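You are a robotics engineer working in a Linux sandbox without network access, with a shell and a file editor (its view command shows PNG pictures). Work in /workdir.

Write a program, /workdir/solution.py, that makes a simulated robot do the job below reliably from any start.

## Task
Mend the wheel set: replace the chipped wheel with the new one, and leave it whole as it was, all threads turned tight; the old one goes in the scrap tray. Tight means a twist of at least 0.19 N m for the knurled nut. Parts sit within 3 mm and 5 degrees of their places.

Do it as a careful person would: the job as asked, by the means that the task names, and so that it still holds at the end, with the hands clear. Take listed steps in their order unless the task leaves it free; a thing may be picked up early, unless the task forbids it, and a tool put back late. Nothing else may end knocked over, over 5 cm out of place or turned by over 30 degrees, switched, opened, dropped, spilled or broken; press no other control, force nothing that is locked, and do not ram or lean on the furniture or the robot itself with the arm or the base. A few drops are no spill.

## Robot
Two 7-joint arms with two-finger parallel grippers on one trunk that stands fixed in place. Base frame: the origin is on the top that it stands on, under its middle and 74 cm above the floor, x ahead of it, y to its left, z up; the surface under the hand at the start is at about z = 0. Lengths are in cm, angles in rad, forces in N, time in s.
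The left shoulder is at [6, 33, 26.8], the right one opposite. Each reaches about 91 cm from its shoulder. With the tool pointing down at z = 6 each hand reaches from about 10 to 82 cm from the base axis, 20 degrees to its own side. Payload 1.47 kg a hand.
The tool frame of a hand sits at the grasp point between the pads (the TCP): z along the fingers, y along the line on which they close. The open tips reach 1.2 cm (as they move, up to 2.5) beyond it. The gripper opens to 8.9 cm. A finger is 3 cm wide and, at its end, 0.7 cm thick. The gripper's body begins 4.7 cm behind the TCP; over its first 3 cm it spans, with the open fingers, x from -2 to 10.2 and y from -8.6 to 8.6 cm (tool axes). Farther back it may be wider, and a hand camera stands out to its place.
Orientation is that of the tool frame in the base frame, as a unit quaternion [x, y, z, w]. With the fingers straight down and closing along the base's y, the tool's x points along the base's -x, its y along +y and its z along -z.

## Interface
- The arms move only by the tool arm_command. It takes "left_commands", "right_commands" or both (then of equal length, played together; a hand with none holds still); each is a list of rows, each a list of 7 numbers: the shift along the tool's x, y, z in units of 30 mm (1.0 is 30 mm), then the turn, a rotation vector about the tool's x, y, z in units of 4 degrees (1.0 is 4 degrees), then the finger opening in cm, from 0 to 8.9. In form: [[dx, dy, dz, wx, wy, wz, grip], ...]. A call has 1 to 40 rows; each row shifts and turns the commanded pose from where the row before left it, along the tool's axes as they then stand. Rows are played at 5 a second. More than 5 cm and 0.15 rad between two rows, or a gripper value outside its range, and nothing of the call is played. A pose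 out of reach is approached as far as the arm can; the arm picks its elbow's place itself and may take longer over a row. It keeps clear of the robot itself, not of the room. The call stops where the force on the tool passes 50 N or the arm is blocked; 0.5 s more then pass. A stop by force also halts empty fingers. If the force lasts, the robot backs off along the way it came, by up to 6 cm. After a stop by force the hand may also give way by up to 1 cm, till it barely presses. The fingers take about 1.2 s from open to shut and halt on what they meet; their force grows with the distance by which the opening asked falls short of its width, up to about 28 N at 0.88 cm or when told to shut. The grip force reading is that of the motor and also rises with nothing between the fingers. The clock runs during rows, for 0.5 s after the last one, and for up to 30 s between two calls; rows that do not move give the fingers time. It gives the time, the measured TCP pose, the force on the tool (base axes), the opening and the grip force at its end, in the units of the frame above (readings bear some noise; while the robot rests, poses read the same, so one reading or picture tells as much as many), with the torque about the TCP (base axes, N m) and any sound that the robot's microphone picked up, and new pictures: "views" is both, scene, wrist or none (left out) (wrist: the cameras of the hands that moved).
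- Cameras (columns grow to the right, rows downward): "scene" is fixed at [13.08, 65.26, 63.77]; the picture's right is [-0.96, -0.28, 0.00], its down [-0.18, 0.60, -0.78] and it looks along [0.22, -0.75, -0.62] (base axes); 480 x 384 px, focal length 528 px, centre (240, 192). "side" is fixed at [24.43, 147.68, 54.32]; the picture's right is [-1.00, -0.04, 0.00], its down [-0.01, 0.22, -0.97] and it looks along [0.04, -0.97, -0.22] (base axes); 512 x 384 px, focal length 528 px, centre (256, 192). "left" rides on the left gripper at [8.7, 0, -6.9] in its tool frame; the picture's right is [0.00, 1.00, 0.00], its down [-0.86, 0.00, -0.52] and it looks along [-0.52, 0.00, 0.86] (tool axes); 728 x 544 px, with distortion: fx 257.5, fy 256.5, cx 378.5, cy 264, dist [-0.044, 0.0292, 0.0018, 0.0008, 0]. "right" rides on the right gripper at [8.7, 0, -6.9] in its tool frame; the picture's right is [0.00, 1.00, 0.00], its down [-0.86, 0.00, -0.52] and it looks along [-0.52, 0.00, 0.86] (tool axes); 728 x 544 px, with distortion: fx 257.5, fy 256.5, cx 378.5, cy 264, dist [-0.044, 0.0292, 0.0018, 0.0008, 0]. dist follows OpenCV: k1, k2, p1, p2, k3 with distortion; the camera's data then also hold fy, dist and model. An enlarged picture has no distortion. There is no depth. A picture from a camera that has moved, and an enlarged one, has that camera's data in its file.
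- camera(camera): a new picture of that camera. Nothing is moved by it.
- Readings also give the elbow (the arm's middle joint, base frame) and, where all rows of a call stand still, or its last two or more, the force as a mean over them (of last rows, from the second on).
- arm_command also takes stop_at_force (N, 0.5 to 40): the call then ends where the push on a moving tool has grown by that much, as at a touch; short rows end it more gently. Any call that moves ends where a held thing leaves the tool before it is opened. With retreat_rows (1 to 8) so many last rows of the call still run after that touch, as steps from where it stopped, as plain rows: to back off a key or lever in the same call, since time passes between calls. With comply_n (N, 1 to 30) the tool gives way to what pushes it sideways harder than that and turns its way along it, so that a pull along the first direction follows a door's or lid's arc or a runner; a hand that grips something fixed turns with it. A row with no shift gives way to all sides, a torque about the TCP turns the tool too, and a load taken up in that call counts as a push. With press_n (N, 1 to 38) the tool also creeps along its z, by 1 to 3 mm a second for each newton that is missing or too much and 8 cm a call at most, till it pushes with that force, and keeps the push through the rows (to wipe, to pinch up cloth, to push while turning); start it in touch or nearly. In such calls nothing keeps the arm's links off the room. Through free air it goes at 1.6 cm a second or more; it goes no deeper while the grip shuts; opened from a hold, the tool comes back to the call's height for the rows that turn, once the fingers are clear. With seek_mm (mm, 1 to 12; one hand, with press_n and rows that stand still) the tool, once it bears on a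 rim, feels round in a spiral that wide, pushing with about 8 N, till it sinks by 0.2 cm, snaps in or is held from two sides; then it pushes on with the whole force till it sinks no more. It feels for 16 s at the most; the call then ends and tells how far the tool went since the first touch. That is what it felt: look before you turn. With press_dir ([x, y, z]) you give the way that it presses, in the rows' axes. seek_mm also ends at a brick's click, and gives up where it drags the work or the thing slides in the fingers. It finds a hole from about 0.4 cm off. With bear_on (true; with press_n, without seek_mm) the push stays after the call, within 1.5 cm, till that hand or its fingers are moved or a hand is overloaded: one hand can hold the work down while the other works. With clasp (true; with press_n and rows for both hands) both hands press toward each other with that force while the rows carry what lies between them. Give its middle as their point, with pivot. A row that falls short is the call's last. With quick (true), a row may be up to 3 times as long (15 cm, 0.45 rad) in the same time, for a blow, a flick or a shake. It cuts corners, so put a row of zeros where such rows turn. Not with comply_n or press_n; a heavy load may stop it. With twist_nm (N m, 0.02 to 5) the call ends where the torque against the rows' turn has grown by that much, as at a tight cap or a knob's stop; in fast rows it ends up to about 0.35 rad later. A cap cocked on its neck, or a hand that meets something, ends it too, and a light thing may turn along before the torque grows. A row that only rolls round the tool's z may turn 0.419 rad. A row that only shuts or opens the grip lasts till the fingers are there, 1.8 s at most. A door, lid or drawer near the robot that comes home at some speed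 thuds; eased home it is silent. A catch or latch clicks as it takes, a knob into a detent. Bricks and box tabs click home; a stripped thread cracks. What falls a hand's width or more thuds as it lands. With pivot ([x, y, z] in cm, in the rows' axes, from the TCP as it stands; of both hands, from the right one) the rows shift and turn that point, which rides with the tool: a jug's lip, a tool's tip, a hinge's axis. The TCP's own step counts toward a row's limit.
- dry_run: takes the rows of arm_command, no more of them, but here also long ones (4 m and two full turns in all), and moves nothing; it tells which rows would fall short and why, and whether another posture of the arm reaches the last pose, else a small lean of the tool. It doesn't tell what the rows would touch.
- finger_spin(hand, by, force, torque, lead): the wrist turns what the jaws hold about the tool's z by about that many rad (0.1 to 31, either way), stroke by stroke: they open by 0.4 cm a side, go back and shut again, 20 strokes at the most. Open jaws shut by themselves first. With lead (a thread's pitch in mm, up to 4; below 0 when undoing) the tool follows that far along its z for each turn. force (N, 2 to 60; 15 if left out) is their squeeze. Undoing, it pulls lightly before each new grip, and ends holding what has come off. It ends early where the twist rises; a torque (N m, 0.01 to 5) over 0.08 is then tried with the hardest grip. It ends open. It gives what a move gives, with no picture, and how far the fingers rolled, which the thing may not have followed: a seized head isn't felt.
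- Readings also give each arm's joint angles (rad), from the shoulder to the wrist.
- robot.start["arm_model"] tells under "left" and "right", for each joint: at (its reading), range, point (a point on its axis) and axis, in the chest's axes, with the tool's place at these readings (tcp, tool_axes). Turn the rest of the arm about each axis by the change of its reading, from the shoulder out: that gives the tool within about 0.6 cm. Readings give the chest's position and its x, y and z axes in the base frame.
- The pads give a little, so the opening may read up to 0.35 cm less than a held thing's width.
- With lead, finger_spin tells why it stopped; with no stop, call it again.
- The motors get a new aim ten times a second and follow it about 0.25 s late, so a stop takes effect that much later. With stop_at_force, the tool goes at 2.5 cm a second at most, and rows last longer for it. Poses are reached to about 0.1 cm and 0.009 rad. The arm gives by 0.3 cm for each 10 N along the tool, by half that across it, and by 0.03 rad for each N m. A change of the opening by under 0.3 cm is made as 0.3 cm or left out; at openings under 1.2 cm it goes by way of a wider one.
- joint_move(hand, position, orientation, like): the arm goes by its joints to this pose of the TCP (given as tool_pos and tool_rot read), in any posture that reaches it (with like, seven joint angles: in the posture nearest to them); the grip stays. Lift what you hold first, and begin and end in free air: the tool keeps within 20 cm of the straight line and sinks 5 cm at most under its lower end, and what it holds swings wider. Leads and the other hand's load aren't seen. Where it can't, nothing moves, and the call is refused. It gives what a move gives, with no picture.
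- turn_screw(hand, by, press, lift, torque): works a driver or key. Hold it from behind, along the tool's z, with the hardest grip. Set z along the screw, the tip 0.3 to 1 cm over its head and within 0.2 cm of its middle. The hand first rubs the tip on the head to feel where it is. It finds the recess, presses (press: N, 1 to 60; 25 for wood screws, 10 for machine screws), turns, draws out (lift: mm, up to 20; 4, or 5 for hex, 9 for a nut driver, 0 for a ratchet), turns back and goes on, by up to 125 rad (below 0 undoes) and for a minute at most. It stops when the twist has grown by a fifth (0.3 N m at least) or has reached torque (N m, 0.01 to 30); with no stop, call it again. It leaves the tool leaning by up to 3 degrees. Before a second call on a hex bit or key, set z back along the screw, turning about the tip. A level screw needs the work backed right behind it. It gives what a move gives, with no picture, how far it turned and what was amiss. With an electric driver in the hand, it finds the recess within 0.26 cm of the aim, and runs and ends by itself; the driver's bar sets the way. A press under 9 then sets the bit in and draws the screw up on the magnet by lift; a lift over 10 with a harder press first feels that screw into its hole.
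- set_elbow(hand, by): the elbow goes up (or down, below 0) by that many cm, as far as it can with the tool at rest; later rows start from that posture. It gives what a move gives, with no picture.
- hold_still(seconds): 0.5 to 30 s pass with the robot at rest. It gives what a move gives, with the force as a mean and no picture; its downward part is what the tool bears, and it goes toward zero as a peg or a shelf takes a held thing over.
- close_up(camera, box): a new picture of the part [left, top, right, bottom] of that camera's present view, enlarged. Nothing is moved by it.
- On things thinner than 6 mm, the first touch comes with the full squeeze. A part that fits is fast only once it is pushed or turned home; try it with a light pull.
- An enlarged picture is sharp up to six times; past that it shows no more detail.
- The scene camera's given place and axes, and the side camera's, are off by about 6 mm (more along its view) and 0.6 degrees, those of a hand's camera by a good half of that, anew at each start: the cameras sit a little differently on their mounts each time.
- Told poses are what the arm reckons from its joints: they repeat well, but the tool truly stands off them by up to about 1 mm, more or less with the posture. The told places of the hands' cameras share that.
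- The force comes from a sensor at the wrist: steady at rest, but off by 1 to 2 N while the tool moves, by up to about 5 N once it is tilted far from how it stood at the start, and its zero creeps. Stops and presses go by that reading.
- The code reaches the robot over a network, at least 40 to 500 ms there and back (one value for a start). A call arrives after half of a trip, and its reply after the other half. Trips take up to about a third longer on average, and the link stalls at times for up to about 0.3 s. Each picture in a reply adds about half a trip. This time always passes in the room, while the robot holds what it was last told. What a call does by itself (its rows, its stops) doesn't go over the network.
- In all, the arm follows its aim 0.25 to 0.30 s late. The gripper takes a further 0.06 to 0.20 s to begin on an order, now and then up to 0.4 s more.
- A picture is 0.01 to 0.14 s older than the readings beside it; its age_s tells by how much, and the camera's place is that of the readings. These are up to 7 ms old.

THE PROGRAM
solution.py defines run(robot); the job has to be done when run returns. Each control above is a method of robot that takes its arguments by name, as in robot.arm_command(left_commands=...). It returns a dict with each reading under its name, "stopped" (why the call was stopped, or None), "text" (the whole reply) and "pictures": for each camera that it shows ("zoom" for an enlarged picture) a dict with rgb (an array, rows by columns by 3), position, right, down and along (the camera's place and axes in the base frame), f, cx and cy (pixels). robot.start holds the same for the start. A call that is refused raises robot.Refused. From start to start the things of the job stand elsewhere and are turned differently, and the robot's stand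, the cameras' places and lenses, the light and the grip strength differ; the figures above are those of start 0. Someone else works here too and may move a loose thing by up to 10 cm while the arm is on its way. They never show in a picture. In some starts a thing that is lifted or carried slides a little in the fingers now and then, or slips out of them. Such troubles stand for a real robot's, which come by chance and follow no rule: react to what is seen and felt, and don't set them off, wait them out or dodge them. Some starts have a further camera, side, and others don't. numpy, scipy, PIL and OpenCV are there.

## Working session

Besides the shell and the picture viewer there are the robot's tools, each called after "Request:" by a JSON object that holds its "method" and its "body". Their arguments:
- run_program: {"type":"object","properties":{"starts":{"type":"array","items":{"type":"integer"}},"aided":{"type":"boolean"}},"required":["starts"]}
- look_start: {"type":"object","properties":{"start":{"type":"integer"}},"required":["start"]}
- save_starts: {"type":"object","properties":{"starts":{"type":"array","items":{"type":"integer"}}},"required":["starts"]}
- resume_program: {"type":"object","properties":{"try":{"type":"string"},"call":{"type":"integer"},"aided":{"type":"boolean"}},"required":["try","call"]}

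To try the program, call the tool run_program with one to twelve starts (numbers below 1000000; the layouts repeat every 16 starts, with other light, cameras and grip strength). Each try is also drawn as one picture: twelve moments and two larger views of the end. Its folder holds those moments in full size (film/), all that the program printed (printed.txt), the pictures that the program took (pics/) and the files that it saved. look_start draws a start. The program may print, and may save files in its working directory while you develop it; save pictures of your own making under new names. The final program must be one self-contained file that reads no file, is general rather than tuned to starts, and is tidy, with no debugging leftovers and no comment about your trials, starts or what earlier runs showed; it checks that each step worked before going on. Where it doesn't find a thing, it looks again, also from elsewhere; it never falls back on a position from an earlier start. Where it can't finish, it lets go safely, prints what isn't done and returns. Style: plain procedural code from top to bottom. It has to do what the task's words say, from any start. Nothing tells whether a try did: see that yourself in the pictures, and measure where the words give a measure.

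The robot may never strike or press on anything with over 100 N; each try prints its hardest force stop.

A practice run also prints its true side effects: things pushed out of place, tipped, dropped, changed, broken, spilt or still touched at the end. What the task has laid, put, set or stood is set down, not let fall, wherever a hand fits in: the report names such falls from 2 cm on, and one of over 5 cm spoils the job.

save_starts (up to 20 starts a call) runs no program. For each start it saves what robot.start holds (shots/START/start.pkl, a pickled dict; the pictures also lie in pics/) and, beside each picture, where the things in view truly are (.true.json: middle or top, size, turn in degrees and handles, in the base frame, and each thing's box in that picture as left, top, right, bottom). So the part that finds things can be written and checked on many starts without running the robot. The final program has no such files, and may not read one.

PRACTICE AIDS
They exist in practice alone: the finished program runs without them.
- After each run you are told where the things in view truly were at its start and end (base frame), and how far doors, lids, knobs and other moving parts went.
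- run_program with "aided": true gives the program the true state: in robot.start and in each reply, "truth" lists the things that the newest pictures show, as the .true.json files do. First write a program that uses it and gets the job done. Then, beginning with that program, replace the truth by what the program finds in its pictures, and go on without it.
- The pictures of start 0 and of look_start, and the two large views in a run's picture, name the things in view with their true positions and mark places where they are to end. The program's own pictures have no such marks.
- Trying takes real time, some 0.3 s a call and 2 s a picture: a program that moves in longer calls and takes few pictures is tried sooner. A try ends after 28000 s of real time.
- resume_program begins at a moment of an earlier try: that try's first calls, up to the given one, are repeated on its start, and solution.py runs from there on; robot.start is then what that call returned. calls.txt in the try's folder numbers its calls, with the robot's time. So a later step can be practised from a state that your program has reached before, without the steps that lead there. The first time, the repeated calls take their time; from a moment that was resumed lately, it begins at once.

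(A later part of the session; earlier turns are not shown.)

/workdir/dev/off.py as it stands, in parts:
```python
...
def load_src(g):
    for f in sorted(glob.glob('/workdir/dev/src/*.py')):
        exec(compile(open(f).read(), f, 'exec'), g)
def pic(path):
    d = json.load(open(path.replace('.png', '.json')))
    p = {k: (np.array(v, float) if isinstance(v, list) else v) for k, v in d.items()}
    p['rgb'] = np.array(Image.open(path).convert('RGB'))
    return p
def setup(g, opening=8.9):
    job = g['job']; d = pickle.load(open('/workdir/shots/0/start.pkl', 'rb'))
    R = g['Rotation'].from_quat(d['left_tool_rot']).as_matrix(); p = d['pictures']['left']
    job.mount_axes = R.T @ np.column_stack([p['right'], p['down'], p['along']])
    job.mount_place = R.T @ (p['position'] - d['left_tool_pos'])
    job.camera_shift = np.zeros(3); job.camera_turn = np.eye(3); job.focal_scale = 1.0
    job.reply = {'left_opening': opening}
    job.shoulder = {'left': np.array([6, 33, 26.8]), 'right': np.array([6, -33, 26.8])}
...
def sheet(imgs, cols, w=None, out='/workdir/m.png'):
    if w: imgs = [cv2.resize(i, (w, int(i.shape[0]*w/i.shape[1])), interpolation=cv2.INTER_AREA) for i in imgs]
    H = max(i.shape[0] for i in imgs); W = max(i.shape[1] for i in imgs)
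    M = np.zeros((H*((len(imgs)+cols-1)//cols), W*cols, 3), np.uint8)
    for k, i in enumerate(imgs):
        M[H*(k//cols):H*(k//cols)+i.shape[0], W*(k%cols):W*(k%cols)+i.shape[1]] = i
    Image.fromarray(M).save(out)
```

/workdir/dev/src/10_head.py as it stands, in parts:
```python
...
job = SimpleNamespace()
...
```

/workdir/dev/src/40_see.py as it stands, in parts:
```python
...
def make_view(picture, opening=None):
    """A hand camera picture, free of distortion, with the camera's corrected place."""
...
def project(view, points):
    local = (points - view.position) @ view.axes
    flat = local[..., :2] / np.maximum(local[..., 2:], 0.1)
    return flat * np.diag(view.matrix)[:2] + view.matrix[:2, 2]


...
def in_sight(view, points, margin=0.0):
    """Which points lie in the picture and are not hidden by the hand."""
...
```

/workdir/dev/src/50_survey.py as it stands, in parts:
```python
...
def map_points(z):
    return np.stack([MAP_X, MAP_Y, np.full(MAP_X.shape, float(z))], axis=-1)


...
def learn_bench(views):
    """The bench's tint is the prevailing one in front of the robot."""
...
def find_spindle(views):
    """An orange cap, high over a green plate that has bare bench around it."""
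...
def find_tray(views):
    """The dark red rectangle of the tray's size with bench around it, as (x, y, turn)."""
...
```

Request:
{"method": "run_program", "body": {"starts": [17,21,23,26]}}

```text
start 17: the program crashed; ended at 18 s after 17 calls; force stops 0; side effects: none; picture: runs/015_start17/film.png
truly, at the start (base frame, cm): new wheel middle [32.7, -25.3, 0.8], turned 74.0 degrees; white wheel middle [21.0, -20.0, 6.4], turned -90.0 degrees; long spacer middle [21.0, -20.0, 8.2], turned -90.0 degrees; green wheel middle [21.0, -20.0, 10.0], turned -90.0 degrees; clamping flange middle [21.0, -20.0, 11.6], turned -90.0 degrees; knurled nut middle [21.0, -20.0, 13.3], turned -90.0 degrees; thread cap middle [21.0, -20.0, 15.2], turned -90.0 degrees; chipped wheel middle [21.0, -20.0, 3.6], turned -90.0 degrees; scrap tray top [22.0, 0.0, 0.4], turned -90.0 degrees; leaflet middle [56.4, -25.5, 13.3], turned -108.0 degrees; scrap tray middle [22.0, 0.0, 1.4], turned -90.0 degrees
truly, at the end (base frame, cm): new wheel middle [32.7, -25.3, 0.8], turned 74.0 degrees; short spacer middle [21.0, -20.0, 5.0], turned -90.0 degrees; white wheel middle [21.0, -20.0, 6.4], turned -90.0 degrees; long spacer middle [21.0, -20.0, 8.2], turned -90.0 degrees; green wheel middle [21.0, -20.0, 10.0], turned -90.0 degrees; clamping flange middle [21.0, -20.0, 11.6], turned -90.0 degrees; knurled nut middle [21.0, -20.0, 13.3], turned -90.0 degrees; thread cap middle [21.0, -20.0, 15.2], turned -90.0 degrees; chipped wheel middle [21.0, -20.0, 3.6], turned -90.0 degrees; scrap tray top [22.0, 0.0, 0.4], turned -90.0 degrees; scrap tray middle [22.0, 0.0, 1.4], turned -90.0 degrees; blotter carton middle [53.0, 27.0, 3.5], turned -95.0 degrees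; intake test valve middle [16.5, -112.1, 5.9], turned -90.0 degrees
# 1 park_right_arm t4 [38.67, -6.18, 31.52] az-180/0 F [0.1, 0.0, -0.2] Tz 0.0 o 8.87 0.1 q [ 0.1  0.2 -0.   1.4 -2.3]  
# 3 overview<survey t5 [38.66, -6.17, 32.93] az-180/0 F [-0.2, 0.2, -0.2] Tz 0.0 o 8.87 0.1 q [ 0.1  0.2 -0.   1.4 -2.3]  
# 4 overview<survey t7 [27.9, 8.04, 32.97] az-180/0 F [-0.2, 0.0, 0.3] Tz 0.0 o 0.0 22.8 q [-0.3 -0.   0.4  1.7 -2.3]  
# 5 camera overview<survey
# 7 overview<survey t8 [28.07, 8.01, 33.0] az-160/30 F [-0.3, 0.0, 0.0] Tz 0.0 o 0.0 22.8 q [-0.3 -0.   0.4  1.7 -2.3]  
# 8 overview<survey t10 [21.07, -12.11, 32.94] az-160/30 F [0.1, 0.0, 0.0] Tz 0.0 o 0.0 22.8 q [-0.4  0.6  0.6  0.9 -0.8]  
# 9 camera overview<survey
# 11 overview<survey t12 [21.04, -11.96, 32.95] az-90/30 F [-0.1, 0.0, -0.3] Tz 0.02 o 0.0 22.1 q [-0.4  0.6  0.6  0.9 -0.8]  
# 12 overview<survey t14 [27.99, -22.07, 32.95] az-90/30 F [-0.2, -0.1, 0.0] Tz 0.01 o 0.0 22.4 q [ 0.3  0.6  0.4  1.2 -1.3]  
# 13 camera overview<survey
# 15 overview<survey t15 [28.01, -22.01, 33.06] az-130/30 F [-0.3, -0.2, -0.1] Tz 0.01 o 0.0 22.3 q [ 0.3  0.6  0.4  1.2 -1.3]  
# 16 overview<survey t18 [23.98, 14.06, 32.96] az-130/30 F [0.0, 0.1, 0.1] Tz 0.01 o 0.0 22.9 q [-1.1  0.3  0.4  1.4 -0.7]  
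# 17 camera overview<survey
Traceback (most recent call last):
  File "solution.py", line 1096, in run
    _run(_Log(robot))
    ~~~~^^^^^^^^^^^^^
  File "solution.py", line 1054, in run
    survey()
    ~~~~~~^^
  File "solution.py", line 608, in survey
    raise Trouble("the wheel set or the scrap tray was not found")
<run_path>.Trouble: the wheel set or the scrap tray was not found

start 21: the program crashed; ended at 19 s after 17 calls; force stops 0; side effects: none; picture: runs/015_start21/film.png
truly, at the start (base frame, cm): new wheel middle [25.7, -13.1, 0.8], turned -143.0 degrees; short spacer middle [16.0, -15.0, 5.0], turned -90.0 degrees; white wheel middle [16.0, -15.0, 6.4], turned -90.0 degrees; long spacer middle [16.0, -15.0, 8.2], turned -90.0 degrees; green wheel middle [16.0, -15.0, 10.0], turned -90.0 degrees; clamping flange middle [16.0, -15.0, 11.6], turned -90.0 degrees; knurled nut middle [16.0, -15.0, 13.3], turned -90.0 degrees; thread cap middle [16.0, -15.0, 15.2], turned -90.0 degrees; chipped wheel middle [16.0, -15.0, 3.6], turned -90.0 degrees; scrap tray top [17.0, 5.0, 0.4], turned -90.0 degrees; leaflet middle [46.5, -13.9, 13.3], turned -82.0 degrees; dressing stick carton middle [48.0, -62.0, 3.0], turned -83.0 degrees
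truly, at the end (base frame, cm): new wheel middle [25.7, -13.1, 0.8], turned -143.0 degrees; short spacer middle [16.0, -15.0, 5.0], turned -90.0 degrees; white wheel middle [16.0, -15.0, 6.4], turned -90.0 degrees; long spacer middle [16.0, -15.0, 8.2], turned -90.0 degrees; green wheel middle [16.0, -15.0, 10.0], turned -90.0 degrees; clamping flange middle [16.0, -15.0, 11.6], turned -90.0 degrees; knurled nut middle [16.0, -15.0, 13.3], turned -90.0 degrees; thread cap middle [16.0, -15.0, 15.2], turned -90.0 degrees; chipped wheel middle [16.0, -15.0, 3.6], turned -90.0 degrees; scrap tray top [17.0, 5.0, 0.4], turned -90.0 degrees; scrap tray middle [17.0, 5.0, 1.4], turned -90.0 degrees; intake test valve middle [11.5, -107.1, 5.9], turned -90.0 degrees; blotter carton middle [48.0, 32.0, 3.5], turned -95.0 degrees; leaflet middle [46.5, -13.9, 13.3], turned -82.0 degrees; intake test valve middle [11.5, -111.7, 5.9], turned -90.0 degrees
# 1 park_right_arm t4 [46.23, -1.58, 36.08] az-180/0 F [-0.1, -0.2, 0.1] Tz 0.0 o 8.9 0.0 q [ 0.2  0.2 -0.   1.5 -2.4]  
# 3 overview<survey t5 [46.24, -1.58, 36.07] az-180/0 F [-0.1, -0.1, -0.3] Tz 0.0 o 8.9 0.0 q [ 0.2  0.2 -0.   1.5 -2.4]  
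# 4 overview<survey t7 [27.98, 8.0, 33.0] az-180/0 F [0.5, -0.1, -0.4] Tz -0.05 o 0.0 23.2 q [-0.3  0.1  0.4  1.7 -2.3]  
# 5 camera overview<survey
# 7 overview<survey t8 [28.02, 7.96, 32.99] az-160/30 F [0.4, 0.0, -0.7] Tz -0.04 o 0.0 23.1 q [-0.3  0.1  0.4  1.7 -2.3]  
# 8 overview<survey t11 [20.98, -12.03, 32.95] az-160/30 F [0.2, -0.3, -0.1] Tz -0.01 o 0.0 23.2 q [-0.5  0.7  0.7  0.9 -0.9]  
# 9 camera overview<survey
# 11 overview<survey t12 [20.95, -12.01, 32.94] az-90/30 F [0.3, -0.1, -0.2] Tz -0.02 o 0.0 23.0 q [-0.5  0.7  0.7  0.9 -0.9]  
# 12 overview<survey t15 [27.97, -22.01, 32.91] az-90/30 F [0.3, 0.1, -0.6] Tz -0.03 o 0.0 22.9 q [ 0.3  0.7  0.3  1.2 -1.3]  
# 13 camera overview<survey
# 15 overview<survey t16 [27.99, -21.98, 32.94] az-130/30 F [0.4, -0.1, -0.5] Tz -0.05 o 0.0 23.1 q [ 0.3  0.7  0.3  1.2 -1.3]  
# 16 overview<survey t19 [23.95, 14.09, 32.96] az-130/30 F [0.6, 0.3, -0.3] Tz -0.02 o 0.0 22.5 q [-1.2  0.3  0.5  1.4 -0.8]  
# 17 camera overview<survey
Traceback (most recent call last):
  File "solution.py", line 1096, in run
    _run(_Log(robot))
    ~~~~^^^^^^^^^^^^^
  File "solution.py", line 1054, in run
    survey()
    ~~~~~~^^
  File "solution.py", line 608, in survey
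    raise Trouble("the wheel set or the scrap tray was not found")
<run_path>.Trouble: the wheel set or the scrap tray was not found

start 23: the program ran to its end; ended at 415 s after 201 calls; force stops 0; side effects: gw pink is still touched; picture: runs/015_start23/film.png
truly, at the start (base frame, cm): new wheel middle [8.9, -14.0, 0.8], turned 57.0 degrees; short spacer middle [21.0, -10.0, 5.0], turned -90.0 degrees; white wheel middle [21.0, -10.0, 6.4], turned -90.0 degrees; long spacer middle [21.0, -10.0, 8.2], turned -90.0 degrees; green wheel middle [21.0, -10.0, 10.0], turned -90.0 degrees; clamping flange middle [21.0, -10.0, 11.6], turned -90.0 degrees; knurled nut middle [21.0, -10.0, 13.3], turned -90.0 degrees; thread cap middle [21.0, -10.0, 15.2], turned -90.0 degrees; chipped wheel middle [21.0, -10.0, 3.6], turned -90.0 degrees; scrap tray top [22.0, 10.0, 0.4], turned -90.0 degrees; leaflet middle [45.2, 1.5, 13.3], turned -90.0 degrees; scrap tray middle [22.0, 10.0, 1.4], turned -90.0 degrees
truly, at the end (base frame, cm): new wheel middle [21.0, -10.0, 17.5], turned 152.0 degrees; short spacer middle [9.0, 5.0, 0.6], turned -163.0 degrees; white wheel middle [28.6, -39.9, 0.8], turned -93.0 degrees; long spacer middle [19.5, -23.5, 1.0], turned -156.0 degrees; green wheel middle [30.1, -30.9, 0.8], turned -89.0 degrees; clamping flange middle [12.0, -2.5, 0.8], turned -100.0 degrees; knurled nut middle [27.1, -23.8, 0.8], turned 110.0 degrees; thread cap middle [28.6, -17.6, 0.9], turned -55.0 degrees; chipped wheel middle [21.0, -32.5, 0.8], turned -136.0 degrees; scrap tray top [22.0, 10.0, 0.4], turned -90.0 degrees; scrap tray middle [22.0, 10.0, 1.4], turned -90.0 degrees; leaflet middle [45.9, 1.6, 13.3], turned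 -90.0 degrees; intake test valve middle [16.5, -102.1, 5.9], turned -90.0 degrees; intake test valve middle [16.5, -106.7, 5.9], turned -90.0 degrees; exhaust test valve middle [16.5, -111.3, 5.9], turned -90.0 degrees
ort by 8.0 cm and 0.314 rad; no cle
# 185 travel<set_down<put_aside t388 [21.58, -32.19, 6.31] az-106/45 F [-1.0, -0.7, -0.2] Tz 0.0 o 5.6 27.1 q [ 1.5  1.4 -0.7  1.  -1.2]  
# 186 close_up close_view<gauge<set_down
   gauge chipped wheel shift [-0. -0.  0.] world [ 0. -0. -0.] pitch -0.4 support 0.95
# 187 lower<set_down<put_aside t391 [21.62, -32.18, 3.59] az-152/45 F [-0.8, -0.5, -0.5] Tz -0.01 o 5.6 28.2 q [ 1.6  1.4 -0.8  1.  -1.3]  
# 188 lower<set_down<put_aside t394 [21.58, -32.2, 2.86] az-152/45 F [-1.1, -0.6, 0.8] Tz 0.0 o 5.6 27.5 q [ 1.6  1.4 -0.8  1.  -1.3] TOUCH 8 : 
   set_down chipped wheel [ 21.05 -32.46  -0.02]
# 189 set_fingers<let_go<set_down t395 [21.58, -32.2, 2.85] az-152/45 F [-1.1, -0.6, 0.2] Tz 0.01 o 7.31 0.1 q [ 1.6  1.4 -0.8  1.  -1.3]  
# 190 rise<set_down<put_aside t397 [21.59, -32.14, 6.81] az-152/45 F [-1.1, -1.0, 0.1] Tz -0.05 o 7.31 0.1 q [ 1.5  1.4 -0.7  1.  -1.2]  
# 191 close_up close_view<inspect<set_down
   inspect chipped wheel [ 21.07 -32.46  -0.  ] off [0.02 0.  ] support 0.95 True
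{'new wheel': array([  8.9, -14. ,   0. ]), 'cap': array([ 28.69, -17.53,  -0.  ]), 'nut': array([ 27.14, -23.58,  -0.  ]), 'flange': array([12.01, -2.48, -0.  ]), 'green wheel': array([ 30.12, -30.89,  -0.  ]), 'long spacer': array([ 19.57, -23.43,  -0.  ]), 'white wheel': array([ 28.67, -39.91,  -0.  ]), 'short spacer': array([ 9.02,  5.09, -0.  ]), 'chipped wheel': array([ 21.07, -32.46,  -0.  ])}
# 193 travel<pick_up<fetch t401 [9.42, -14.16, 6.64] az-152/45 F [-1.0, -0.6, 0.6] Tz -0.09 o 7.31 0.0 q [ 1.5  1.5 -0.7  1.5 -1.7]  
# 194 close_up close_view<inspect<pick_up
   inspect new wheel [  8.93 -13.96  -0.  ] off [0.03 0.04] support 0.86 True
# 195 pick_up<fetch t403 [9.46, -14.18, 5.18] az-201/45 F [-1.3, -0.5, 0.5] Tz -0.09 o 7.31 0.1 q [ 1.5  1.4 -0.8  1.5 -1.7]  
# 196 lower<pick_up<fetch t405 [9.42, -14.18, 2.61] az-201/45 F [-1.0, -0.7, 0.4] Tz -0.09 o 7.31 0.0 q [ 1.6  1.4 -0.8  1.4 -1.7]  
# 197 set_fingers<take_hold<pick_up t407 [9.42, -14.18, 2.65] az-201/45 F [-0.9, -0.7, 1.0] Tz -0.08 o 5.57 26.9 q [ 1.5  1.4 -0.8  1.4 -1.7]  
# 198 rise<pick_up<fetch t409 [9.36, -14.11, 5.19] az-201/45 F [-1.1, -0.5, -0.5] Tz -0.08 o 5.57 26.6 q [ 1.5  1.4 -0.7  1.5 -1.7]  
# 200 travel<spindle_heading t414 [21.19, -9.43, 19.24] az-201/45 F [-1.1, -0.5, -0.8] Tz 0.09 o 5.57 26.7 q [ 0.9  1.7 -1.   0.3 -0.2]  
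# 201 close_up close_view<gauge
   gauge new wheel shift [-0.02 -0.01  0.1 ] world [-0.01 -0.05 -0.08] pitch 3.1 support 0.94

start 26: the program crashed; ended at 335 s after 187 calls; force stops 0; side effects: none; picture: runs/015_start26/film.png
truly, at the start (base frame, cm): new wheel middle [2.1, -21.3, 0.8], turned -54.0 degrees; short spacer middle [21.0, -10.0, 5.0], turned -90.0 degrees; white wheel middle [21.0, -10.0, 6.4], turned -90.0 degrees; long spacer middle [21.0, -10.0, 8.2], turned -90.0 degrees; green wheel middle [21.0, -10.0, 10.0], turned -90.0 degrees; clamping flange middle [21.0, -10.0, 11.6], turned -90.0 degrees; knurled nut middle [21.0, -10.0, 13.3], turned -90.0 degrees; thread cap middle [21.0, -10.0, 15.2], turned -90.0 degrees; chipped wheel middle [21.0, -10.0, 3.6], turned -90.0 degrees; scrap tray top [22.0, 10.0, 0.4], turned -90.0 degrees; leaflet middle [54.1, -3.1, 13.3], turned -110.0 degrees; scrap tray middle [22.0, 10.0, 1.4], turned -90.0 degrees
truly, at the end (base frame, cm): new wheel middle [2.1, -21.3, 0.8], turned -54.0 degrees; short spacer middle [11.9, -1.0, 0.6], turned -120.0 degrees; white wheel middle [34.4, 5.0, 0.8], turned -124.0 degrees; long spacer middle [37.3, -2.5, 1.0], turned -68.0 degrees; green wheel middle [26.8, -23.5, 0.8], turned -109.0 degrees; clamping flange middle [30.0, -2.5, 0.8], turned -75.0 degrees; knurled nut middle [30.2, -16.2, 0.8], turned 147.0 degrees; thread cap middle [30.1, -8.5, 0.9], turned -49.0 degrees; chipped wheel middle [33.0, -31.0, 0.8], turned -87.0 degrees; scrap tray top [22.0, 10.0, 0.4], turned -90.0 degrees; dressing stick carton middle [53.0, -57.0, 3.0], turned -83.0 degrees; leaflet middle [54.1, -3.1, 13.3], turned -110.0 degrees; intake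 test valve middle [16.5, -102.1, 5.9], turned -90.0 degrees; intake test valve middle [16.5, -106.7, 5.9], turned -90.0 degrees; scrap tray middle [22.0, 10.0, 1.4], turned -90.0 degrees; exhaust test valve middle [16.5, -111.3, 5.9], turned -90.0 degrees
-0.05 o 5.59 27.8 q [ 1.1  0.9 -0.7  0.1 -0.5]  
# 178 close_up close_view<gauge<set_down
   gauge chipped wheel shift [-0.01 -0.01 -0.  ] world [ 0.01  0.01 -0.  ] pitch -0.2 support 0.90
# 179 lower<set_down<put_aside t328 [33.06, -30.51, 3.63] az-102/45 F [0.3, -0.2, -0.3] Tz -0.04 o 5.59 27.6 q [ 1.1  0.9 -0.7  0.1 -0.5]  
# 180 lower<set_down<put_aside t331 [33.12, -30.55, 2.87] az-102/45 F [0.6, -0.8, 0.8] Tz -0.08 o 5.59 27.8 q [ 1.2  0.9 -0.7  0.1 -0.5] TOUCH 8 : 
   set_down chipped wheel [ 33.02 -31.1    0.04]
# 181 set_fingers<let_go<set_down t332 [33.12, -30.55, 2.87] az-102/45 F [0.6, -0.4, 0.3] Tz -0.07 o 7.32 0.0 q [ 1.2  0.9 -0.7  0.1 -0.5]  
# 182 rise<set_down<put_aside t333 [33.05, -30.49, 6.85] az-102/45 F [0.2, -0.3, 0.1] Tz -0.03 o 7.32 0.0 q [ 1.1  0.9 -0.7  0.1 -0.5]  
# 183 close_up close_view<inspect<set_down
   inspect chipped wheel [ 32.99 -31.14   0.  ] off [-0.03 -0.05] support 0.93 True
{'new wheel': array([  2.15, -21.35,   0.  ]), 'cap': array([30.02, -8.7 , -0.  ]), 'nut': array([ 30.07, -16.21,   0.  ]), 'flange': array([29.92, -2.68, -0.  ]), 'green wheel': array([ 26.87, -23.62,  -0.  ]), 'long spacer': array([37.39, -2.66, -0.  ]), 'white wheel': array([34.48,  4.89, -0.  ]), 'short spacer': array([11.88, -1.23, -0.  ]), 'chipped wheel': array([ 32.99, -31.14,   0.  ])}
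# 184 dry NO left hand would fall short: row 10, 11, 12, 13 (row 10: the arm would meet the other arm; short by 5.8 cm and 
# 185 dry NO left hand would fall short: row 8, 9, 10, 11 (row 8: the arm would meet the other arm; short by 5.5 cm and 0.0
# 186 dry NO left hand would fall short: row 9, 10, 11, 12 (row 9: the arm would meet the other arm; short by 5.8 cm and 0.
# 187 dry NO left hand would fall short: row 10, 11, 12, 13 (row 10: the arm would meet the other arm; short by 1.2 cm and 
Traceback (most recent call last):
  File "solution.py", line 1096, in run
    _run(_Log(robot))
    ~~~~^^^^^^^^^^^^^
  File "solution.py", line 1061, in run
    fetch("new wheel", 45)
    ~~~~~^^^^^^^^^^^^^^^^^
  File "solution.py", line 939, in fetch
    pick_up(name, lean)
    ~~~~~~~^^^^^^^^^^^^
  File "solution.py", line 886, in pick_up
    raise Trouble(f"the hand cannot get at the {name}")
<run_path>.Trouble: the hand cannot get at the new wheel
```

```bash
cd /workdir; wc -l dev/src/*.py; grep -v "dry NO\|close_up\|camera" runs/015_start23/printed.txt | sed 's/az[-0-9]*\/[0-9]* //; s/<put_aside//; s/<grip_on_spindle//;s/<unscrew_nut//' | grep -v "set_fingers\|rise\|regrip" | cut -c1-175 | head -120; grep -c "dry NO" runs/015_start23/printed.txt
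```

```text
   52 dev/src/10_head.py
   59 dev/src/20_geom.py
  104 dev/src/30_move.py
  181 dev/src/40_see.py
  223 dev/src/50_survey.py
   84 dev/src/55_find.py
  132 dev/src/60_plan.py
  198 dev/src/70_hands.py
   16 dev/src/80_begin.py
 1049 total
# 1 park_right_arm t6 [46.28, 0.81, 35.97] F [-0.1, -0.1, -0.1] Tz 0.0 o 8.87 0.1 q [ 0.1  0.2 -0.   1.5 -2.4]  
# 3 overview<survey t7 [46.29, 0.8, 35.96] F [0.0, -0.2, -0.1] Tz 0.0 o 8.87 0.1 q [ 0.1  0.2 -0.   1.5 -2.4]  
# 4 overview<survey t9 [27.95, 8.01, 33.0] F [0.2, -0.3, -0.3] Tz -0.02 o 0.0 22.2 q [-0.3  0.1  0.4  1.7 -2.3]  
# 7 overview<survey t11 [28.02, 7.99, 33.02] F [0.0, -0.5, -0.3] Tz -0.03 o 0.0 22.7 q [-0.3  0.1  0.4  1.7 -2.3]  
# 8 overview<survey t15 [20.99, -12.07, 32.92] F [0.1, -0.4, -0.3] Tz -0.02 o 0.0 22.7 q [-0.5  0.7  0.7  0.9 -0.9]  
# 11 overview<survey t17 [21.02, -12.07, 32.92] F [0.2, -0.2, -0.5] Tz -0.03 o 0.0 22.8 q [-0.5  0.7  0.7  0.9 -0.9]  
# 12 overview<survey t20 [28.02, -21.98, 32.97] F [-0.3, 0.0, -0.6] Tz 0.01 o 0.0 22.6 q [ 0.3  0.7  0.3  1.1 -1.3]  
# 15 overview<survey t22 [28.07, -21.96, 33.0] F [0.1, -0.6, -0.5] Tz -0.04 o 0.0 23.2 q [ 0.3  0.7  0.3  1.2 -1.3]  
# 16 overview<survey t25 [23.92, 14.03, 33.0] F [0.4, -0.2, -0.1] Tz -0.02 o 0.0 22.6 q [-1.2  0.3  0.5  1.4 -0.8]  
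# 20 travel<calibrate<survey t33 [21.55, -9.41, 19.93] F [0.1, -1.0, -0.4] Tz -0.09 o 8.87 0.1 q [ 0.1  0.3  0.8  1.2 -2.2]  
# 23 travel<calibrate<survey t36 [21.29, -9.16, 20.0] F [0.1, -0.9, -0.7] Tz -0.03 o 8.87 0.1 q [-0.3  0.4  1.3  0.6 -1.8]  
# 26 travel<calibrate<survey t45 [21.09, -9.69, 20.92] F [0.2, -0.5, -0.3] Tz -0.01 o 8.87 0.1 q [-0.9  1.3  0.9  1.4  1.9]  
# 29 travel<calibrate<survey t49 [21.14, -9.72, 20.94] F [0.4, -0.1, -0.2] Tz 0.0 o 8.87 0.0 q [-0.7  1.4  0.7  1.3  0.8]  
# 32 travel<calibrate<survey t53 [21.09, -9.7, 20.92] F [0.3, -0.8, -0.4] Tz -0.01 o 8.87 0.0 q [-0.3  1.4  0.4  1.1 -0.3]  
spindle [21.06 -9.94  0.  ] tray [22.   10.25  0.  ] {'new wheel': array([  8.9, -14. ,   0. ])} [-0.13 -0.07 -0.12] 0.9991566951652112
# 35 travel<spindle_heading t64 [21.06, -9.9, 20.03] F [-0.2, -0.8, -0.3] Tz 0.0 o 3.65 0.0 q [-0.3  1.5  0.4  1.1 -0.3]  
   inspect cap [21.05 -9.95 14.3 ] off [-0.02 -0.01] support 1.00 True
   seat cap [21.05 -9.95 14.3 ]
# 37 lower<pull_cap t67 [21.07, -9.96, 16.94] F [0.1, -0.8, -0.3] Tz 0.01 o 3.65 0.0 q [-0.3  1.6  0.4  1.  -0.3]  
# 39 pull_cap t73 [21.07, -9.96, 19.8] F [0.2, -0.4, -0.7] Tz -0.01 o 1.88 27.8 q [-0.3  1.5  0.4  1.1 -0.3]  ['heard: pop']
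   gauge cap shift [-0.06  0.05  0.1 ] world [-0.06  0.04 -0.1 ] pitch -0.7 support 0.90
# 42 travel<set_down t77 [28.73, -17.5, 6.03] F [0.0, -0.2, -0.4] Tz 0.0 o 1.88 28.0 q [-0.8  2.1  0.8  1.  -0. ]  
   gauge cap shift [-0.    0.01 -0.  ] world [-0.01 -0.    0.  ] pitch -0.6 support 0.95
# 44 lower<set_down t80 [28.63, -17.5, 3.47] F [-0.3, -0.3, -0.2] Tz 0.0 o 1.88 28.2 q [-0.9  2.2  0.9  1.  -0. ]  
# 45 lower<set_down t82 [28.67, -17.55, 2.66] F [0.0, -0.4, 0.1] Tz 0.0 o 1.88 27.2 q [-0.9  2.2  0.9  0.9 -0. ] TOUCH 8 : 
   set_down cap [ 28.59 -17.52  -0.09]
   inspect cap [ 28.69 -17.53  -0.  ] off [ 0.1  -0.01] support 0.99 True
# 50 travel<spindle_heading t90 [21.04, -9.97, 19.91] F [-0.2, -0.7, -0.6] Tz 0.0 o 5.28 0.1 q [-0.3  1.5  0.4  1.1 -0.3]  
   inspect nut [21.02 -9.84 12.5 ] off [-0.04  0.09] support 0.61 True
   seat nut [21.02 -9.84 12.5 ]
# 52 lower t93 [21.05, -9.88, 14.94] F [-0.5, -0.8, -0.4] Tz 0.0 o 5.28 0.1 q [-0.3  1.7  0.4  0.9 -0.3]  
# 58 unscrew_nut t105 [21.05, -9.95, 15.12] F [0.9, -1.9, -8.8] Tz 0.03 o 3.57 28.1 q [-0.9  1.5  0.9  1.3  2.3]  
# 59 unscrew_nut t106 [21.05, -9.95, 15.12] F [-1.4, 1.0, -1.7] Tz 0.03 o 3.57 28.3 q [-0.9  1.5  0.9  1.3  2.3]  
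# 62 unscrew_nut t117 [21.04, -9.94, 15.28] F [2.0, -3.0, -6.4] Tz -0.03 o 3.6 27.7 q [-0.9  1.5  0.9  1.2  2.3]  
# 63 unscrew_nut t118 [21.04, -9.94, 15.28] F [-0.3, -0.4, -0.1] Tz 0.03 o 3.6 28.0 q [-0.9  1.5  0.9  1.2  2.3]  
# 66 unscrew_nut t129 [21.03, -9.94, 15.37] F [1.7, -3.1, -6.4] Tz 0.01 o 3.57 28.4 q [-0.8  1.5  0.9  1.2  2.4]  
# 67 unscrew_nut t130 [21.03, -9.94, 15.37] F [-0.2, -0.4, -0.3] Tz 0.03 o 3.57 27.8 q [-0.8  1.5  0.9  1.2  2.3]  
# 70 unscrew_nut t141 [21.08, -9.96, 15.55] F [1.0, -4.3, -7.7] Tz -0.03 o 3.51 27.9 q [-0.8  1.5  0.9  1.2  2.4]  
# 71 unscrew_nut t142 [21.08, -9.95, 15.55] F [1.2, -4.0, -2.3] Tz -0.03 o 3.51 27.8 q [-0.8  1.5  0.9  1.2  2.4]  
# 74 unscrew_nut t152 [21.04, -9.96, 15.68] F [0.9, -6.1, -7.8] Tz -0.04 o 3.51 27.8 q [-0.8  1.5  0.9  1.2  2.4]  
# 75 unscrew_nut t154 [21.04, -9.96, 15.68] F [-0.6, -1.5, -0.6] Tz 0.02 o 3.51 27.3 q [-0.8  1.5  0.9  1.2  2.4]  
# 78 unscrew_nut t164 [21.05, -9.91, 15.83] F [1.5, -3.4, -6.5] Tz -0.04 o 3.57 28.0 q [-0.8  1.5  0.9  1.2  2.4]  
# 79 unscrew_nut t165 [21.05, -9.91, 15.82] F [-0.5, -0.3, -0.2] Tz -0.04 o 3.57 28.6 q [-0.8  1.5  0.9  1.2  2.4]  
# 82 unscrew_nut t176 [21.04, -9.91, 16.25] F [0.1, -0.4, -0.8] Tz 0.0 o 3.6 27.4 q [-0.7  1.5  0.8  1.2  2.4]  
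# 83 lift_off t178 [21.03, -9.93, 19.04] F [-0.2, -0.7, -1.2] Tz -0.01 o 3.6 27.6 q [-0.7  1.4  0.8  1.3  2.4]  
   gauge nut shift [-0.26 -0.    0.09] world [ 0.05 -0.25 -0.09] pitch -0.1 support 0.83
# 86 travel<set_down t186 [27.24, -23.67, 5.67] F [-0.2, -0.6, -1.3] Tz 0.0 o 3.6 27.8 q [-0.8  2.4  0.6  1.  -0.4]  
   gauge nut shift [-0.   -0.01  0.  ] world [ 0.    0.01 -0.  ] pitch 0.3 support 0.81
# 88 lower<set_down t189 [27.2, -23.66, 3.03] F [-0.2, -0.4, -0.9] Tz 0.0 o 3.6 27.7 q [-0.8  2.5  0.6  0.9 -0.4]  
# 89 lower<set_down t192 [27.22, -23.73, 2.44] F [-0.1, -0.6, -0.3] Tz 0.0 o 3.6 27.2 q [-0.8  2.5  0.6  0.9 -0.4] TOUCH 7 : 
   set_down nut [ 27.1  -23.46  -0.05]
   inspect nut [ 27.14 -23.58  -0.  ] off [ 0.04 -0.12] support 0.70 True
# 94 travel<spindle_heading t199 [21.28, -9.1, 20.95] F [-0.2, -0.4, -0.4] Tz 0.01 o 4.47 0.1 q [ 0.6  2.1  0.1  0.2 -1. ]  
   inspect flange [21.07 -9.93 10.8 ] off [0.   0.01] support 0.66 True
   seat flange [21.07 -9.93 10.8 ]
# 96 lower t204 [21.24, -9.15, 14.38] F [-0.5, -0.8, -0.5] Tz 0.02 o 4.47 0.0 q [ 0.6  1.7  0.1 -0.  -1.1]  
# 98 lift_off t209 [21.24, -9.15, 20.16] F [-0.3, -0.6, -1.0] Tz 0.01 o 2.75 28.3 q [ 0.6  2.   0.2  0.2 -1. ]  
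   gauge flange shift [-0.28  0.05  0.37] world [-0.07 -0.05 -0.45] pitch 0.6 support 0.90
# 101 travel<set_down t214 [12.39, -1.74, 7.25] F [-0.4, -0.6, -0.7] Tz 0.01 o 2.75 28.0 q [ 1.1  1.2 -1.8  0.3  0.1]  
   gauge flange shift [0.   0.01 0.01] world [-0.01 -0.   -0.  ] pitch 0.5 support 0.90
# 103 lower<set_down t217 [12.52, -1.74, 4.73] F [-0.5, -1.0, -1.1] Tz -0.01 o 2.75 27.8 q [ 1.2  1.1 -2.   0.3  0.2]  
# 104 lower<set_down t220 [12.36, -1.71, 3.62] F [-0.2, -1.3, 0.2] Tz -0.01 o 2.75 27.6 q [ 1.3  1.1 -2.   0.3  0.2] TOUCH 10  
   set_down flange [11.97 -2.45 -0.42]
   inspect flange [12.01 -2.48 -0.  ] off [ 0.04 -0.03] support 0.63 True
# 109 travel<spindle_heading t227 [21.26, -9.45, 19.95] F [-0.1, -1.0, -0.4] Tz -0.01 o 7.28 0.1 q [ 1.   1.7 -1.1  0.4 -0.1]  
   inspect green wheel [21.03 -9.94  9.2 ] off [-0.03 -0.01] support 0.72 True
   seat green wheel [21.03 -9.94  9.2 ]
# 111 lower t232 [21.25, -9.44, 11.86] F [-0.2, -0.4, 0.0] Tz 0.0 o 7.28 0.0 q [ 0.9  1.3 -1.4  0.1  0.1]  
# 113 lift_off t238 [21.27, -9.41, 19.36] F [-0.2, -0.6, -1.1] Tz -0.01 o 5.6 27.3 q [ 1.   1.7 -1.1  0.4 -0.1]  
   gauge green wheel shift [-0.01  0.03  0.09] world [-0.04 -0.05 -0.07] pitch -0.2 support 0.89
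# 116 travel<set_down t242 [30.32, -30.43, 5.91] F [-0.6, -0.7, -1.0] Tz 0.04 o 5.6 27.3 q [ 1.3  1.1 -1.2  0.3 -0.2]  
   gauge green wheel shift [ 0.   -0.    0.05] world [-0.01 -0.04 -0.03] pitch 3.0 support 0.93
# 118 lower<set_down t245 [30.17, -30.35, 3.35] F [-0.1, -1.0, -1.2] Tz -0.02 o 5.6 27.0 q [ 1.3  1.  -1.2  0.2 -0.2]  
# 119 lower<set_down t248 [30.23, -30.37, 2.72] F [-0.4, -0.7, 0.4] Tz -0.01 o 5.6 27.2 q [ 1.3  1.  -1.2  0.2 -0.2] TOUCH 8 : 
   set_down green wheel [ 30.06 -30.97  -0.05]
   inspect green wheel [ 30.12 -30.89  -0.  ] off [0.06 0.08] support 0.86 True
# 124 travel<spindle_heading t255 [21.29, -9.15, 20.26] F [-0.3, -0.5, -0.2] Tz 0.01 o 4.93 0.1 q [ 1.   1.7 -1.1  0.4 -0.1]  
   inspect long spacer [21.03 -9.88  7.2 ] off [-0.03  0.06] support 0.75 True
   seat long spacer [21.03 -9.88  7.2 ]
# 126 lower t261 [21.28, -9.16, 10.22] F [-0.5, -0.4, 0.1] Tz 0.03 o 4.93 0.1 q [ 0.8  1.2 -1.5 -0.1  0.2]  
# 128 lift_off t267 [21.3, -9.17, 19.59] F [-0.6, -1.0, -1.2] Tz 0.03 o 3.16 28.4 q [ 1.   1.7 -1.1  0.4 -0.1]  
   gauge long spacer shift [-0.23  0.07  0.28] world [-0.08 -0.02 -0.36] pitch 0.2 support 0.97
# 131 travel<set_down t272 [20.34, -23.43, 6.75] F [-1.5, -1.0, -0.6] Tz -0.08 o 3.16 28.0 q [ 1.5  1.5 -0.8  1.3 -1.5]  
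   gauge long spacer shift [0.01 0.   0.  ] world [-0.01  0.    0.01] pitch 0.3 support 0.98
# 133 lower<set_down t275 [20.39, -23.3, 4.06] F [-1.1, -0.9, -1.3] Tz -0.05 o 3.16 27.7 q [ 1.6  1.4 -0.8  1.3 -1.5]  
# 134 lower<set_down t278 [20.35, -23.36, 3.06] F [-1.3, -0.7, 0.4] Tz -0.04 o 3.16 28.1 q [ 1.6  1.4 -0.8  1.3 -1.5] TOUCH 10  
   set_down long spacer [ 19.52 -23.47  -0.34]
   inspect long spacer [ 19.57 -23.43  -0.  ] off [0.05 0.04] support 0.48 True
# 139 travel<spindle_heading t286 [21.25, -9.32, 20.08] F [-0.6, -0.7, -0.4] Tz 0.04 o 7.28 0.1 q [ 1.   1.7 -1.   0.3 -0.2]  
   inspect white wheel [21.02 -9.93  5.6 ] off [-0.04  0.01] support 0.82 True
   seat white wheel [21.02 -9.93  5.6 ]
# 141 lower t292 [21.21, -9.43, 8.15] F [-0.3, -1.0, 0.0] Tz 0.0 o 7.28 0.0 q [ 0.6  1.  -1.2 -0.3 -0.1]  
# 143 lift_off t300 [21.24, -9.39, 19.03] F [-0.7, -0.6, -1.0] Tz 0.04 o 5.6 27.4 q [ 1.   1.7 -1.   0.3 -0.1]  
   gauge white wheel shift [-0.    0.04  0.15] world [-0.07 -0.09 -0.11] pitch 3.2 support 0.95
# 146 travel<set_down t307 [-5.37, -14.69, 5.8] F [-1.2, -0.9, -0.9] Tz -0.12 o 5.6 27.1 q [ 1.5  1.4 -0.8  1.2 -1.4]  
   gauge white wheel shift [-0.    0.01 -0.05] world [ 0.04 -0.    0.03] pitch -0.1 support 0.99
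# 148 lower<set_down t309 [-5.35, -14.98, 5.64] F [-1.2, -0.9, -0.8] Tz -0.12 o 5.6 27.0 q [ 1.5  1.4 -0.8  1.2 -1.4] stopped in row 5 : the arm was blocked (forearm on someth
   set_down white wheel [ -5.9  -14.82   2.99]
# 151 travel<set_down t318 [28.84, -39.31, 5.9] F [-0.6, -0.8, -0.9] Tz 0.05 o 5.6 27.0 q [ 1.4  1.1 -0.9  0.4 -0.4]  
   gauge white wheel shift [-0.  0.  0.] world [-0. -0. -0.] pitch -0.5 support 0.98
# 153 lower<set_down t321 [28.75, -39.38, 3.35] F [-0.6, -0.8, -1.1] Tz 0.04 o 5.6 27.2 q [ 1.4  1.1 -0.9  0.4 -0.4]  
# 154 lower<set_down t324 [28.86, -39.39, 2.65] F [-0.5, -1.6, 0.1] Tz -0.01 o 5.6 27.0 q [ 1.4  1.1 -0.9  0.4 -0.4] TOUCH 8 : 
   set_down white wheel [ 28.65 -39.94  -0.  ]
   inspect white wheel [ 28.67 -39.91  -0.  ] off [0.02 0.03] support 0.99 True
# 159 travel<spindle_heading t332 [21.3, -9.16, 20.26] F [-0.2, -0.7, -0.3] Tz -0.01 o 4.93 0.2 q [ 0.9  1.7 -0.9  0.3 -0.2]  
   inspect short spacer [21.01 -9.88  4.4 ] off [-0.05  0.06] support 0.58 True
   seat short spacer [21.01 -9.88  4.4 ]
# 161 lower t338 [21.27, -9.16, 7.46] F [-0.8, -1.1, -0.1] Tz 0.05 o 4.93 0.1 q [ 0.6  0.9 -1.  -0.3 -0.2]  
# 163 lift_off t346 [21.26, -9.14, 19.89] F [-0.7, -0.9, -0.8] Tz 0.03 o 3.16 27.2 q [ 0.9  1.7 -1.   0.3 -0.2]  
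   gauge short spacer shift [-0.27  0.04  0.34] world [-0.06 -0.03 -0.43] pitch -0.0 support 0.97
# 166 travel<set_down t351 [9.94, 5.18, 7.04] F [-1.1, -1.0, -0.2] Tz -0.09 o 3.16 28.0 q [ 1.5  1.5 -0.9  1.2 -1.4]  
   gauge short spacer shift [ 0.    0.   -0.02] world [0.01 0.   0.01] pitch -0.0 support 0.97
# 168 lower<set_down t354 [9.95, 5.06, 4.35] F [-0.9, -1.0, -0.2] Tz -0.09 o 3.16 27.9 q [ 1.5  1.4 -0.9  1.2 -1.4]  
# 169 lower<set_down t357 [9.94, 5.05, 3.05] F [-0.6, -0.5, 0.7] Tz -0.03 o 3.16 27.7 q [ 1.5  1.3 -1.   1.2 -1.4] TOUCH 10  
   set_down short spacer [ 9.07  5.06 -0.42]
   inspect short spacer [ 9.02  5.09 -0.  ] off [-0.05  0.04] support 0.53 True
# 174 travel<spindle_heading t365 [21.25, -9.46, 19.99] F [-0.5, -0.8, 0.2] Tz 0.04 o 7.28 0.1 q [ 0.9  1.7 -1.   0.3 -0.2]  
   inspect chipped wheel [21.02 -9.92  2.8 ] off [-0.04  0.02] support 0.71 True
   seat chipped wheel [21.02 -9.92  2.8 ]
# 176 lower t373 [21.21, -9.43, 5.6] F [-0.4, -0.6, -0.1] Tz 0.02 o 7.28 0.0 q [ 0.6  0.8 -1.  -0.4 -0.2]  
3
```

View /workdir/runs/015_start23/film.png

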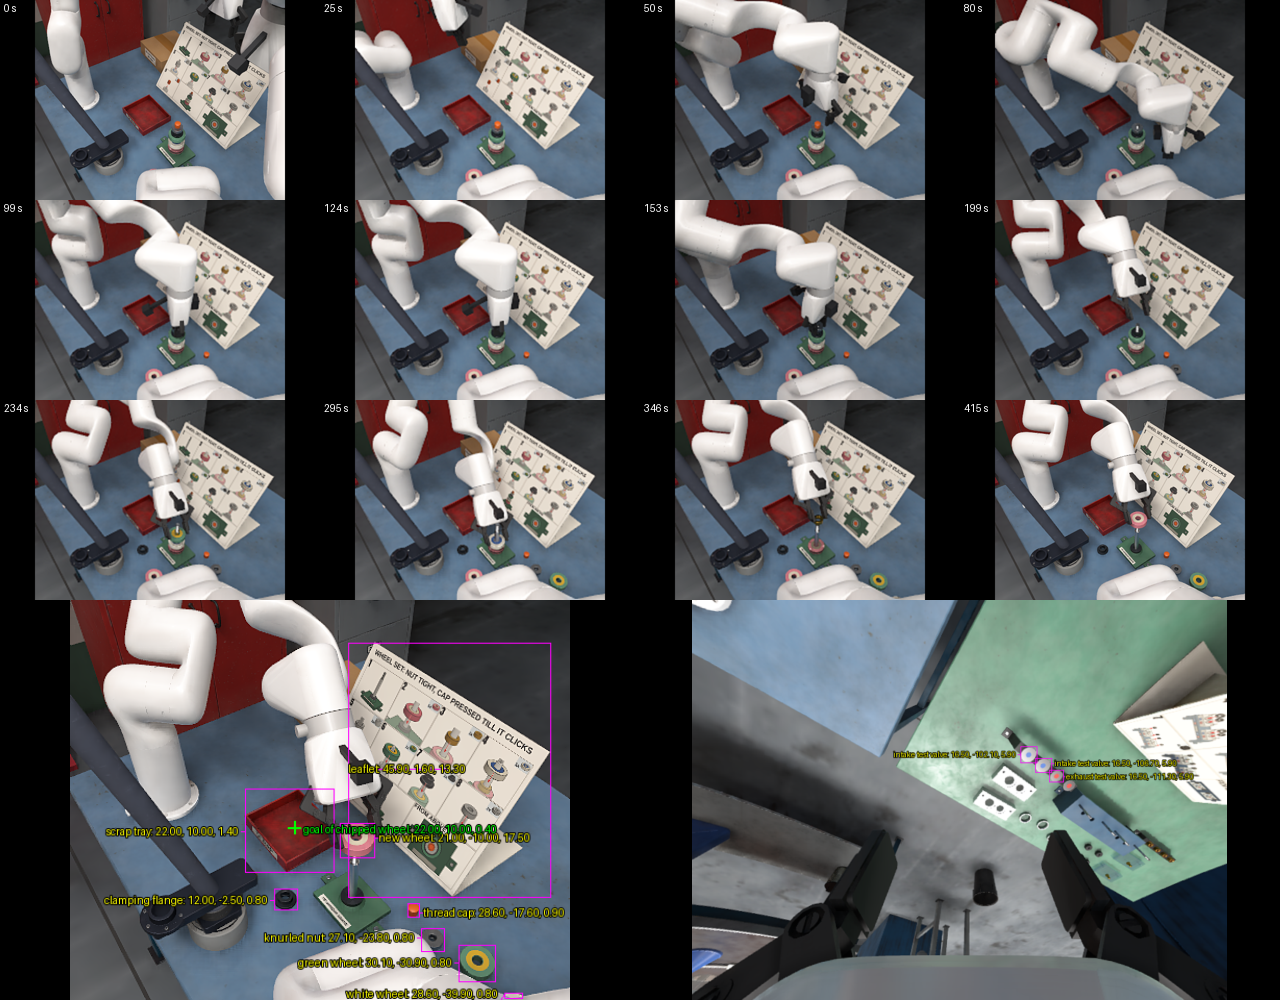

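```bash
cd /workdir; grep -n "# 14[4-9]\|dry NO" runs/015_start23/printed.txt | cut -c1-420; grep "travel\|dry NO" runs/015_start26/printed.txt | sed 's/F \[[^]]*\]//; s/Tz.*q//' | cut -c1-130; cat > dev/t4.py <<'E'
import sys, time; sys.path.insert(0,'/workdir/dev')
from off import *
load_src(globals())
for run in sys.argv[1:]:
    setup(globals(),0)
    fs=[f for f in sorted(glob.glob(f'{run}/pics/*left.png')) if '000_' not in f][:2]
    views=[make_view(pic(f)) for f in fs]
    learn_bench(views); print(job.bench_tint, find_spindle(views), find_tray(views))
    imgs=[]
    for v in views:
        im=v.rgb.copy(); P=map_points(0); s=in_sight(v,P,0.3)
        px=project(v,P[~s]).round().astype(int); ok=(px[:,0]>=0)&(px[:,0]<728)&(px[:,1]>=0)&(px[:,1]<544)
        im[px[ok,1],px[ok,0]]=(255,0,255); imgs.append(im.clip(0,255).astype(np.uint8))
sheet(imgs,2,600)
E
python3 dev/t4.py runs/015_start17 runs/015_start23 runs/015_start21
```

```text
155:# 144 close_up close_view<gauge<lift_off
157:# 146 travel<set_down<put_aside t307 [-5.37, -14.69, 5.8] az-106/45 F [-1.2, -0.9, -0.9] Tz -0.12 o 5.6 27.1 q [ 1.5  1.4 -0.8  1.2 -1.4]  
158:# 147 close_up close_view<gauge<set_down
160:# 148 lower<set_down<put_aside t309 [-5.35, -14.98, 5.64] az-199/45 F [-1.2, -0.9, -0.8] Tz -0.12 o 5.6 27.0 q [ 1.5  1.4 -0.8  1.2 -1.4] stopped in row 5 : the arm was blocked (forearm on something outside); the commanded pose is now the measured one 
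162:# 149 rise<set_down<put_aside t311 [-5.3, -14.94, 7.69] az-199/45 F [-1.1, -0.8, -0.7] Tz -0.11 o 5.6 26.7 q [ 1.5  1.5 -0.8  1.2 -1.4]  
201:# 180 dry NO left hand would fall short: row 5, 6, 7, 8 (row 5: the arm is stretched; short by 6.3 cm and 0.262 rad; no cle
202:# 181 dry NO left hand would fall short: row 5, 6, 7, 8 (row 5: the arm is stretched; short by 8.1 cm and 0.209 rad; no cle
203:# 182 dry NO left hand would fall short: row 5, 6, 7, 8 (row 5: the arm is stretched; short by 8.0 cm and 0.314 rad; no cle
# 20 travel<calibrate<survey t29 [21.83, -9.99, 19.87] az-60/20   [ 0.1  0.4  0.8  1.2 -2.2]  
# 23 travel<calibrate<survey t31 [21.47, -9.72, 19.88] az-150/45   [-0.3  0.5  1.4  0.7 -1.8]  
# 26 travel<calibrate<survey t38 [21.44, -10.34, 20.99] az-105/45   [-0.9  1.4  0.9  1.4  2. ]  
# 29 travel<calibrate<survey t42 [21.35, -10.3, 20.89] az80/0   [-0.6  1.4  0.7  1.2  0.8]  
# 32 travel<calibrate<survey t46 [21.44, -10.28, 21.03] az5/0   [-0.3  1.5  0.3  1.1 -0.3]  
# 35 travel<spindle_heading<grip_on_spindle t55 [20.99, -10.04, 19.99] az-70/0   [-0.3  1.5  0.3  1.1 -0.3]  
# 42 travel<set_down<put_aside t67 [30.06, -8.6, 6.02] az-71/0   [-0.6  2.   0.8  0.8 -0. ]  
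# 50 travel<spindle_heading<grip_on_spindle t78 [20.9, -10.14, 19.86] az-30/0   [-0.3  1.5  0.3  1.1 -0.3]  
# 86 travel<set_down<put_aside t168 [30.22, -16.27, 5.56] az101/0   [-0.7  2.3  0.7  0.9  0.1]  
# 94 travel<spindle_heading<grip_on_spindle t180 [21.16, -9.41, 20.95] az-34/0   [ 0.8  1.8 -0.7  0.3 -0.3]  
# 101 travel<set_down<put_aside t192 [29.95, -1.84, 7.24] az-106/45   [ 0.6  1.1 -0.8 -0.3 -0.5]  
# 109 travel<spindle_heading<grip_on_spindle t204 [21.12, -9.64, 20.02] az-91/45   [ 0.8  1.8 -0.8  0.2 -0.3]  
# 116 travel<set_down<put_aside t217 [27.23, -23.18, 5.91] az-106/45   [ 1.3  1.2 -0.8  0.4 -0.9]  
# 124 travel<spindle_heading<grip_on_spindle t227 [21.15, -9.25, 20.22] az-125/45   [ 0.8  1.8 -0.7  0.2 -0.4]  
# 131 travel<set_down<put_aside t242 [37.35, -1.73, 6.5] az-106/45   [ 0.7  1.  -0.8 -0.3 -0.5]  
# 139 travel<spindle_heading<grip_on_spindle t253 [21.09, -9.67, 20.06] az-84/45   [ 0.8  1.8 -0.7  0.2 -0.3]  
# 146 travel<set_down<put_aside t269 [34.85, 5.25, 5.6] az-106/45   [ 1.4  1.4 -0.8  1.1 -1.4]  
# 154 travel<spindle_heading<grip_on_spindle t279 [21.22, -9.31, 20.29] az-140/45   [ 0.8  1.8 -0.7  0.2 -0.4]  
# 161 travel<set_down<put_aside t296 [12.55, -0.48, 6.89] az-106/45   [ 1.1  1.3 -0.9  0.4 -0.9]  
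# 169 travel<spindle_heading<grip_on_spindle t307 [21.06, -9.59, 20.1] az-135/45   [ 0.8  1.8 -0.7  0.2 -0.4]  
# 177 travel<set_down<put_aside t326 [33.08, -30.65, 6.35] az-106/45   [ 1.1  0.9 -0.7  0.1 -0.5]  
# 184 dry NO left hand would fall short: row 10, 11, 12, 13 (row 10: the arm would meet the other arm; short by 5.8 cm and 
# 185 dry NO left hand would fall short: row 8, 9, 10, 11 (row 8: the arm would meet the other arm; short by 5.5 cm and 0.0
# 186 dry NO left hand would fall short: row 9, 10, 11, 12 (row 9: the arm would meet the other arm; short by 5.8 cm and 0.
# 187 dry NO left hand would fall short: row 10, 11, 12, 13 (row 10: the arm would meet the other arm; short by 1.2 cm and 
[-0.138  0.143] [ 21.178 -19.714   0.   ] None
[-0.198  0.152] [21.118 -9.686  0.   ] None
[-0.172  0.16 ] [ 16.141 -15.203   0.   ] None
```

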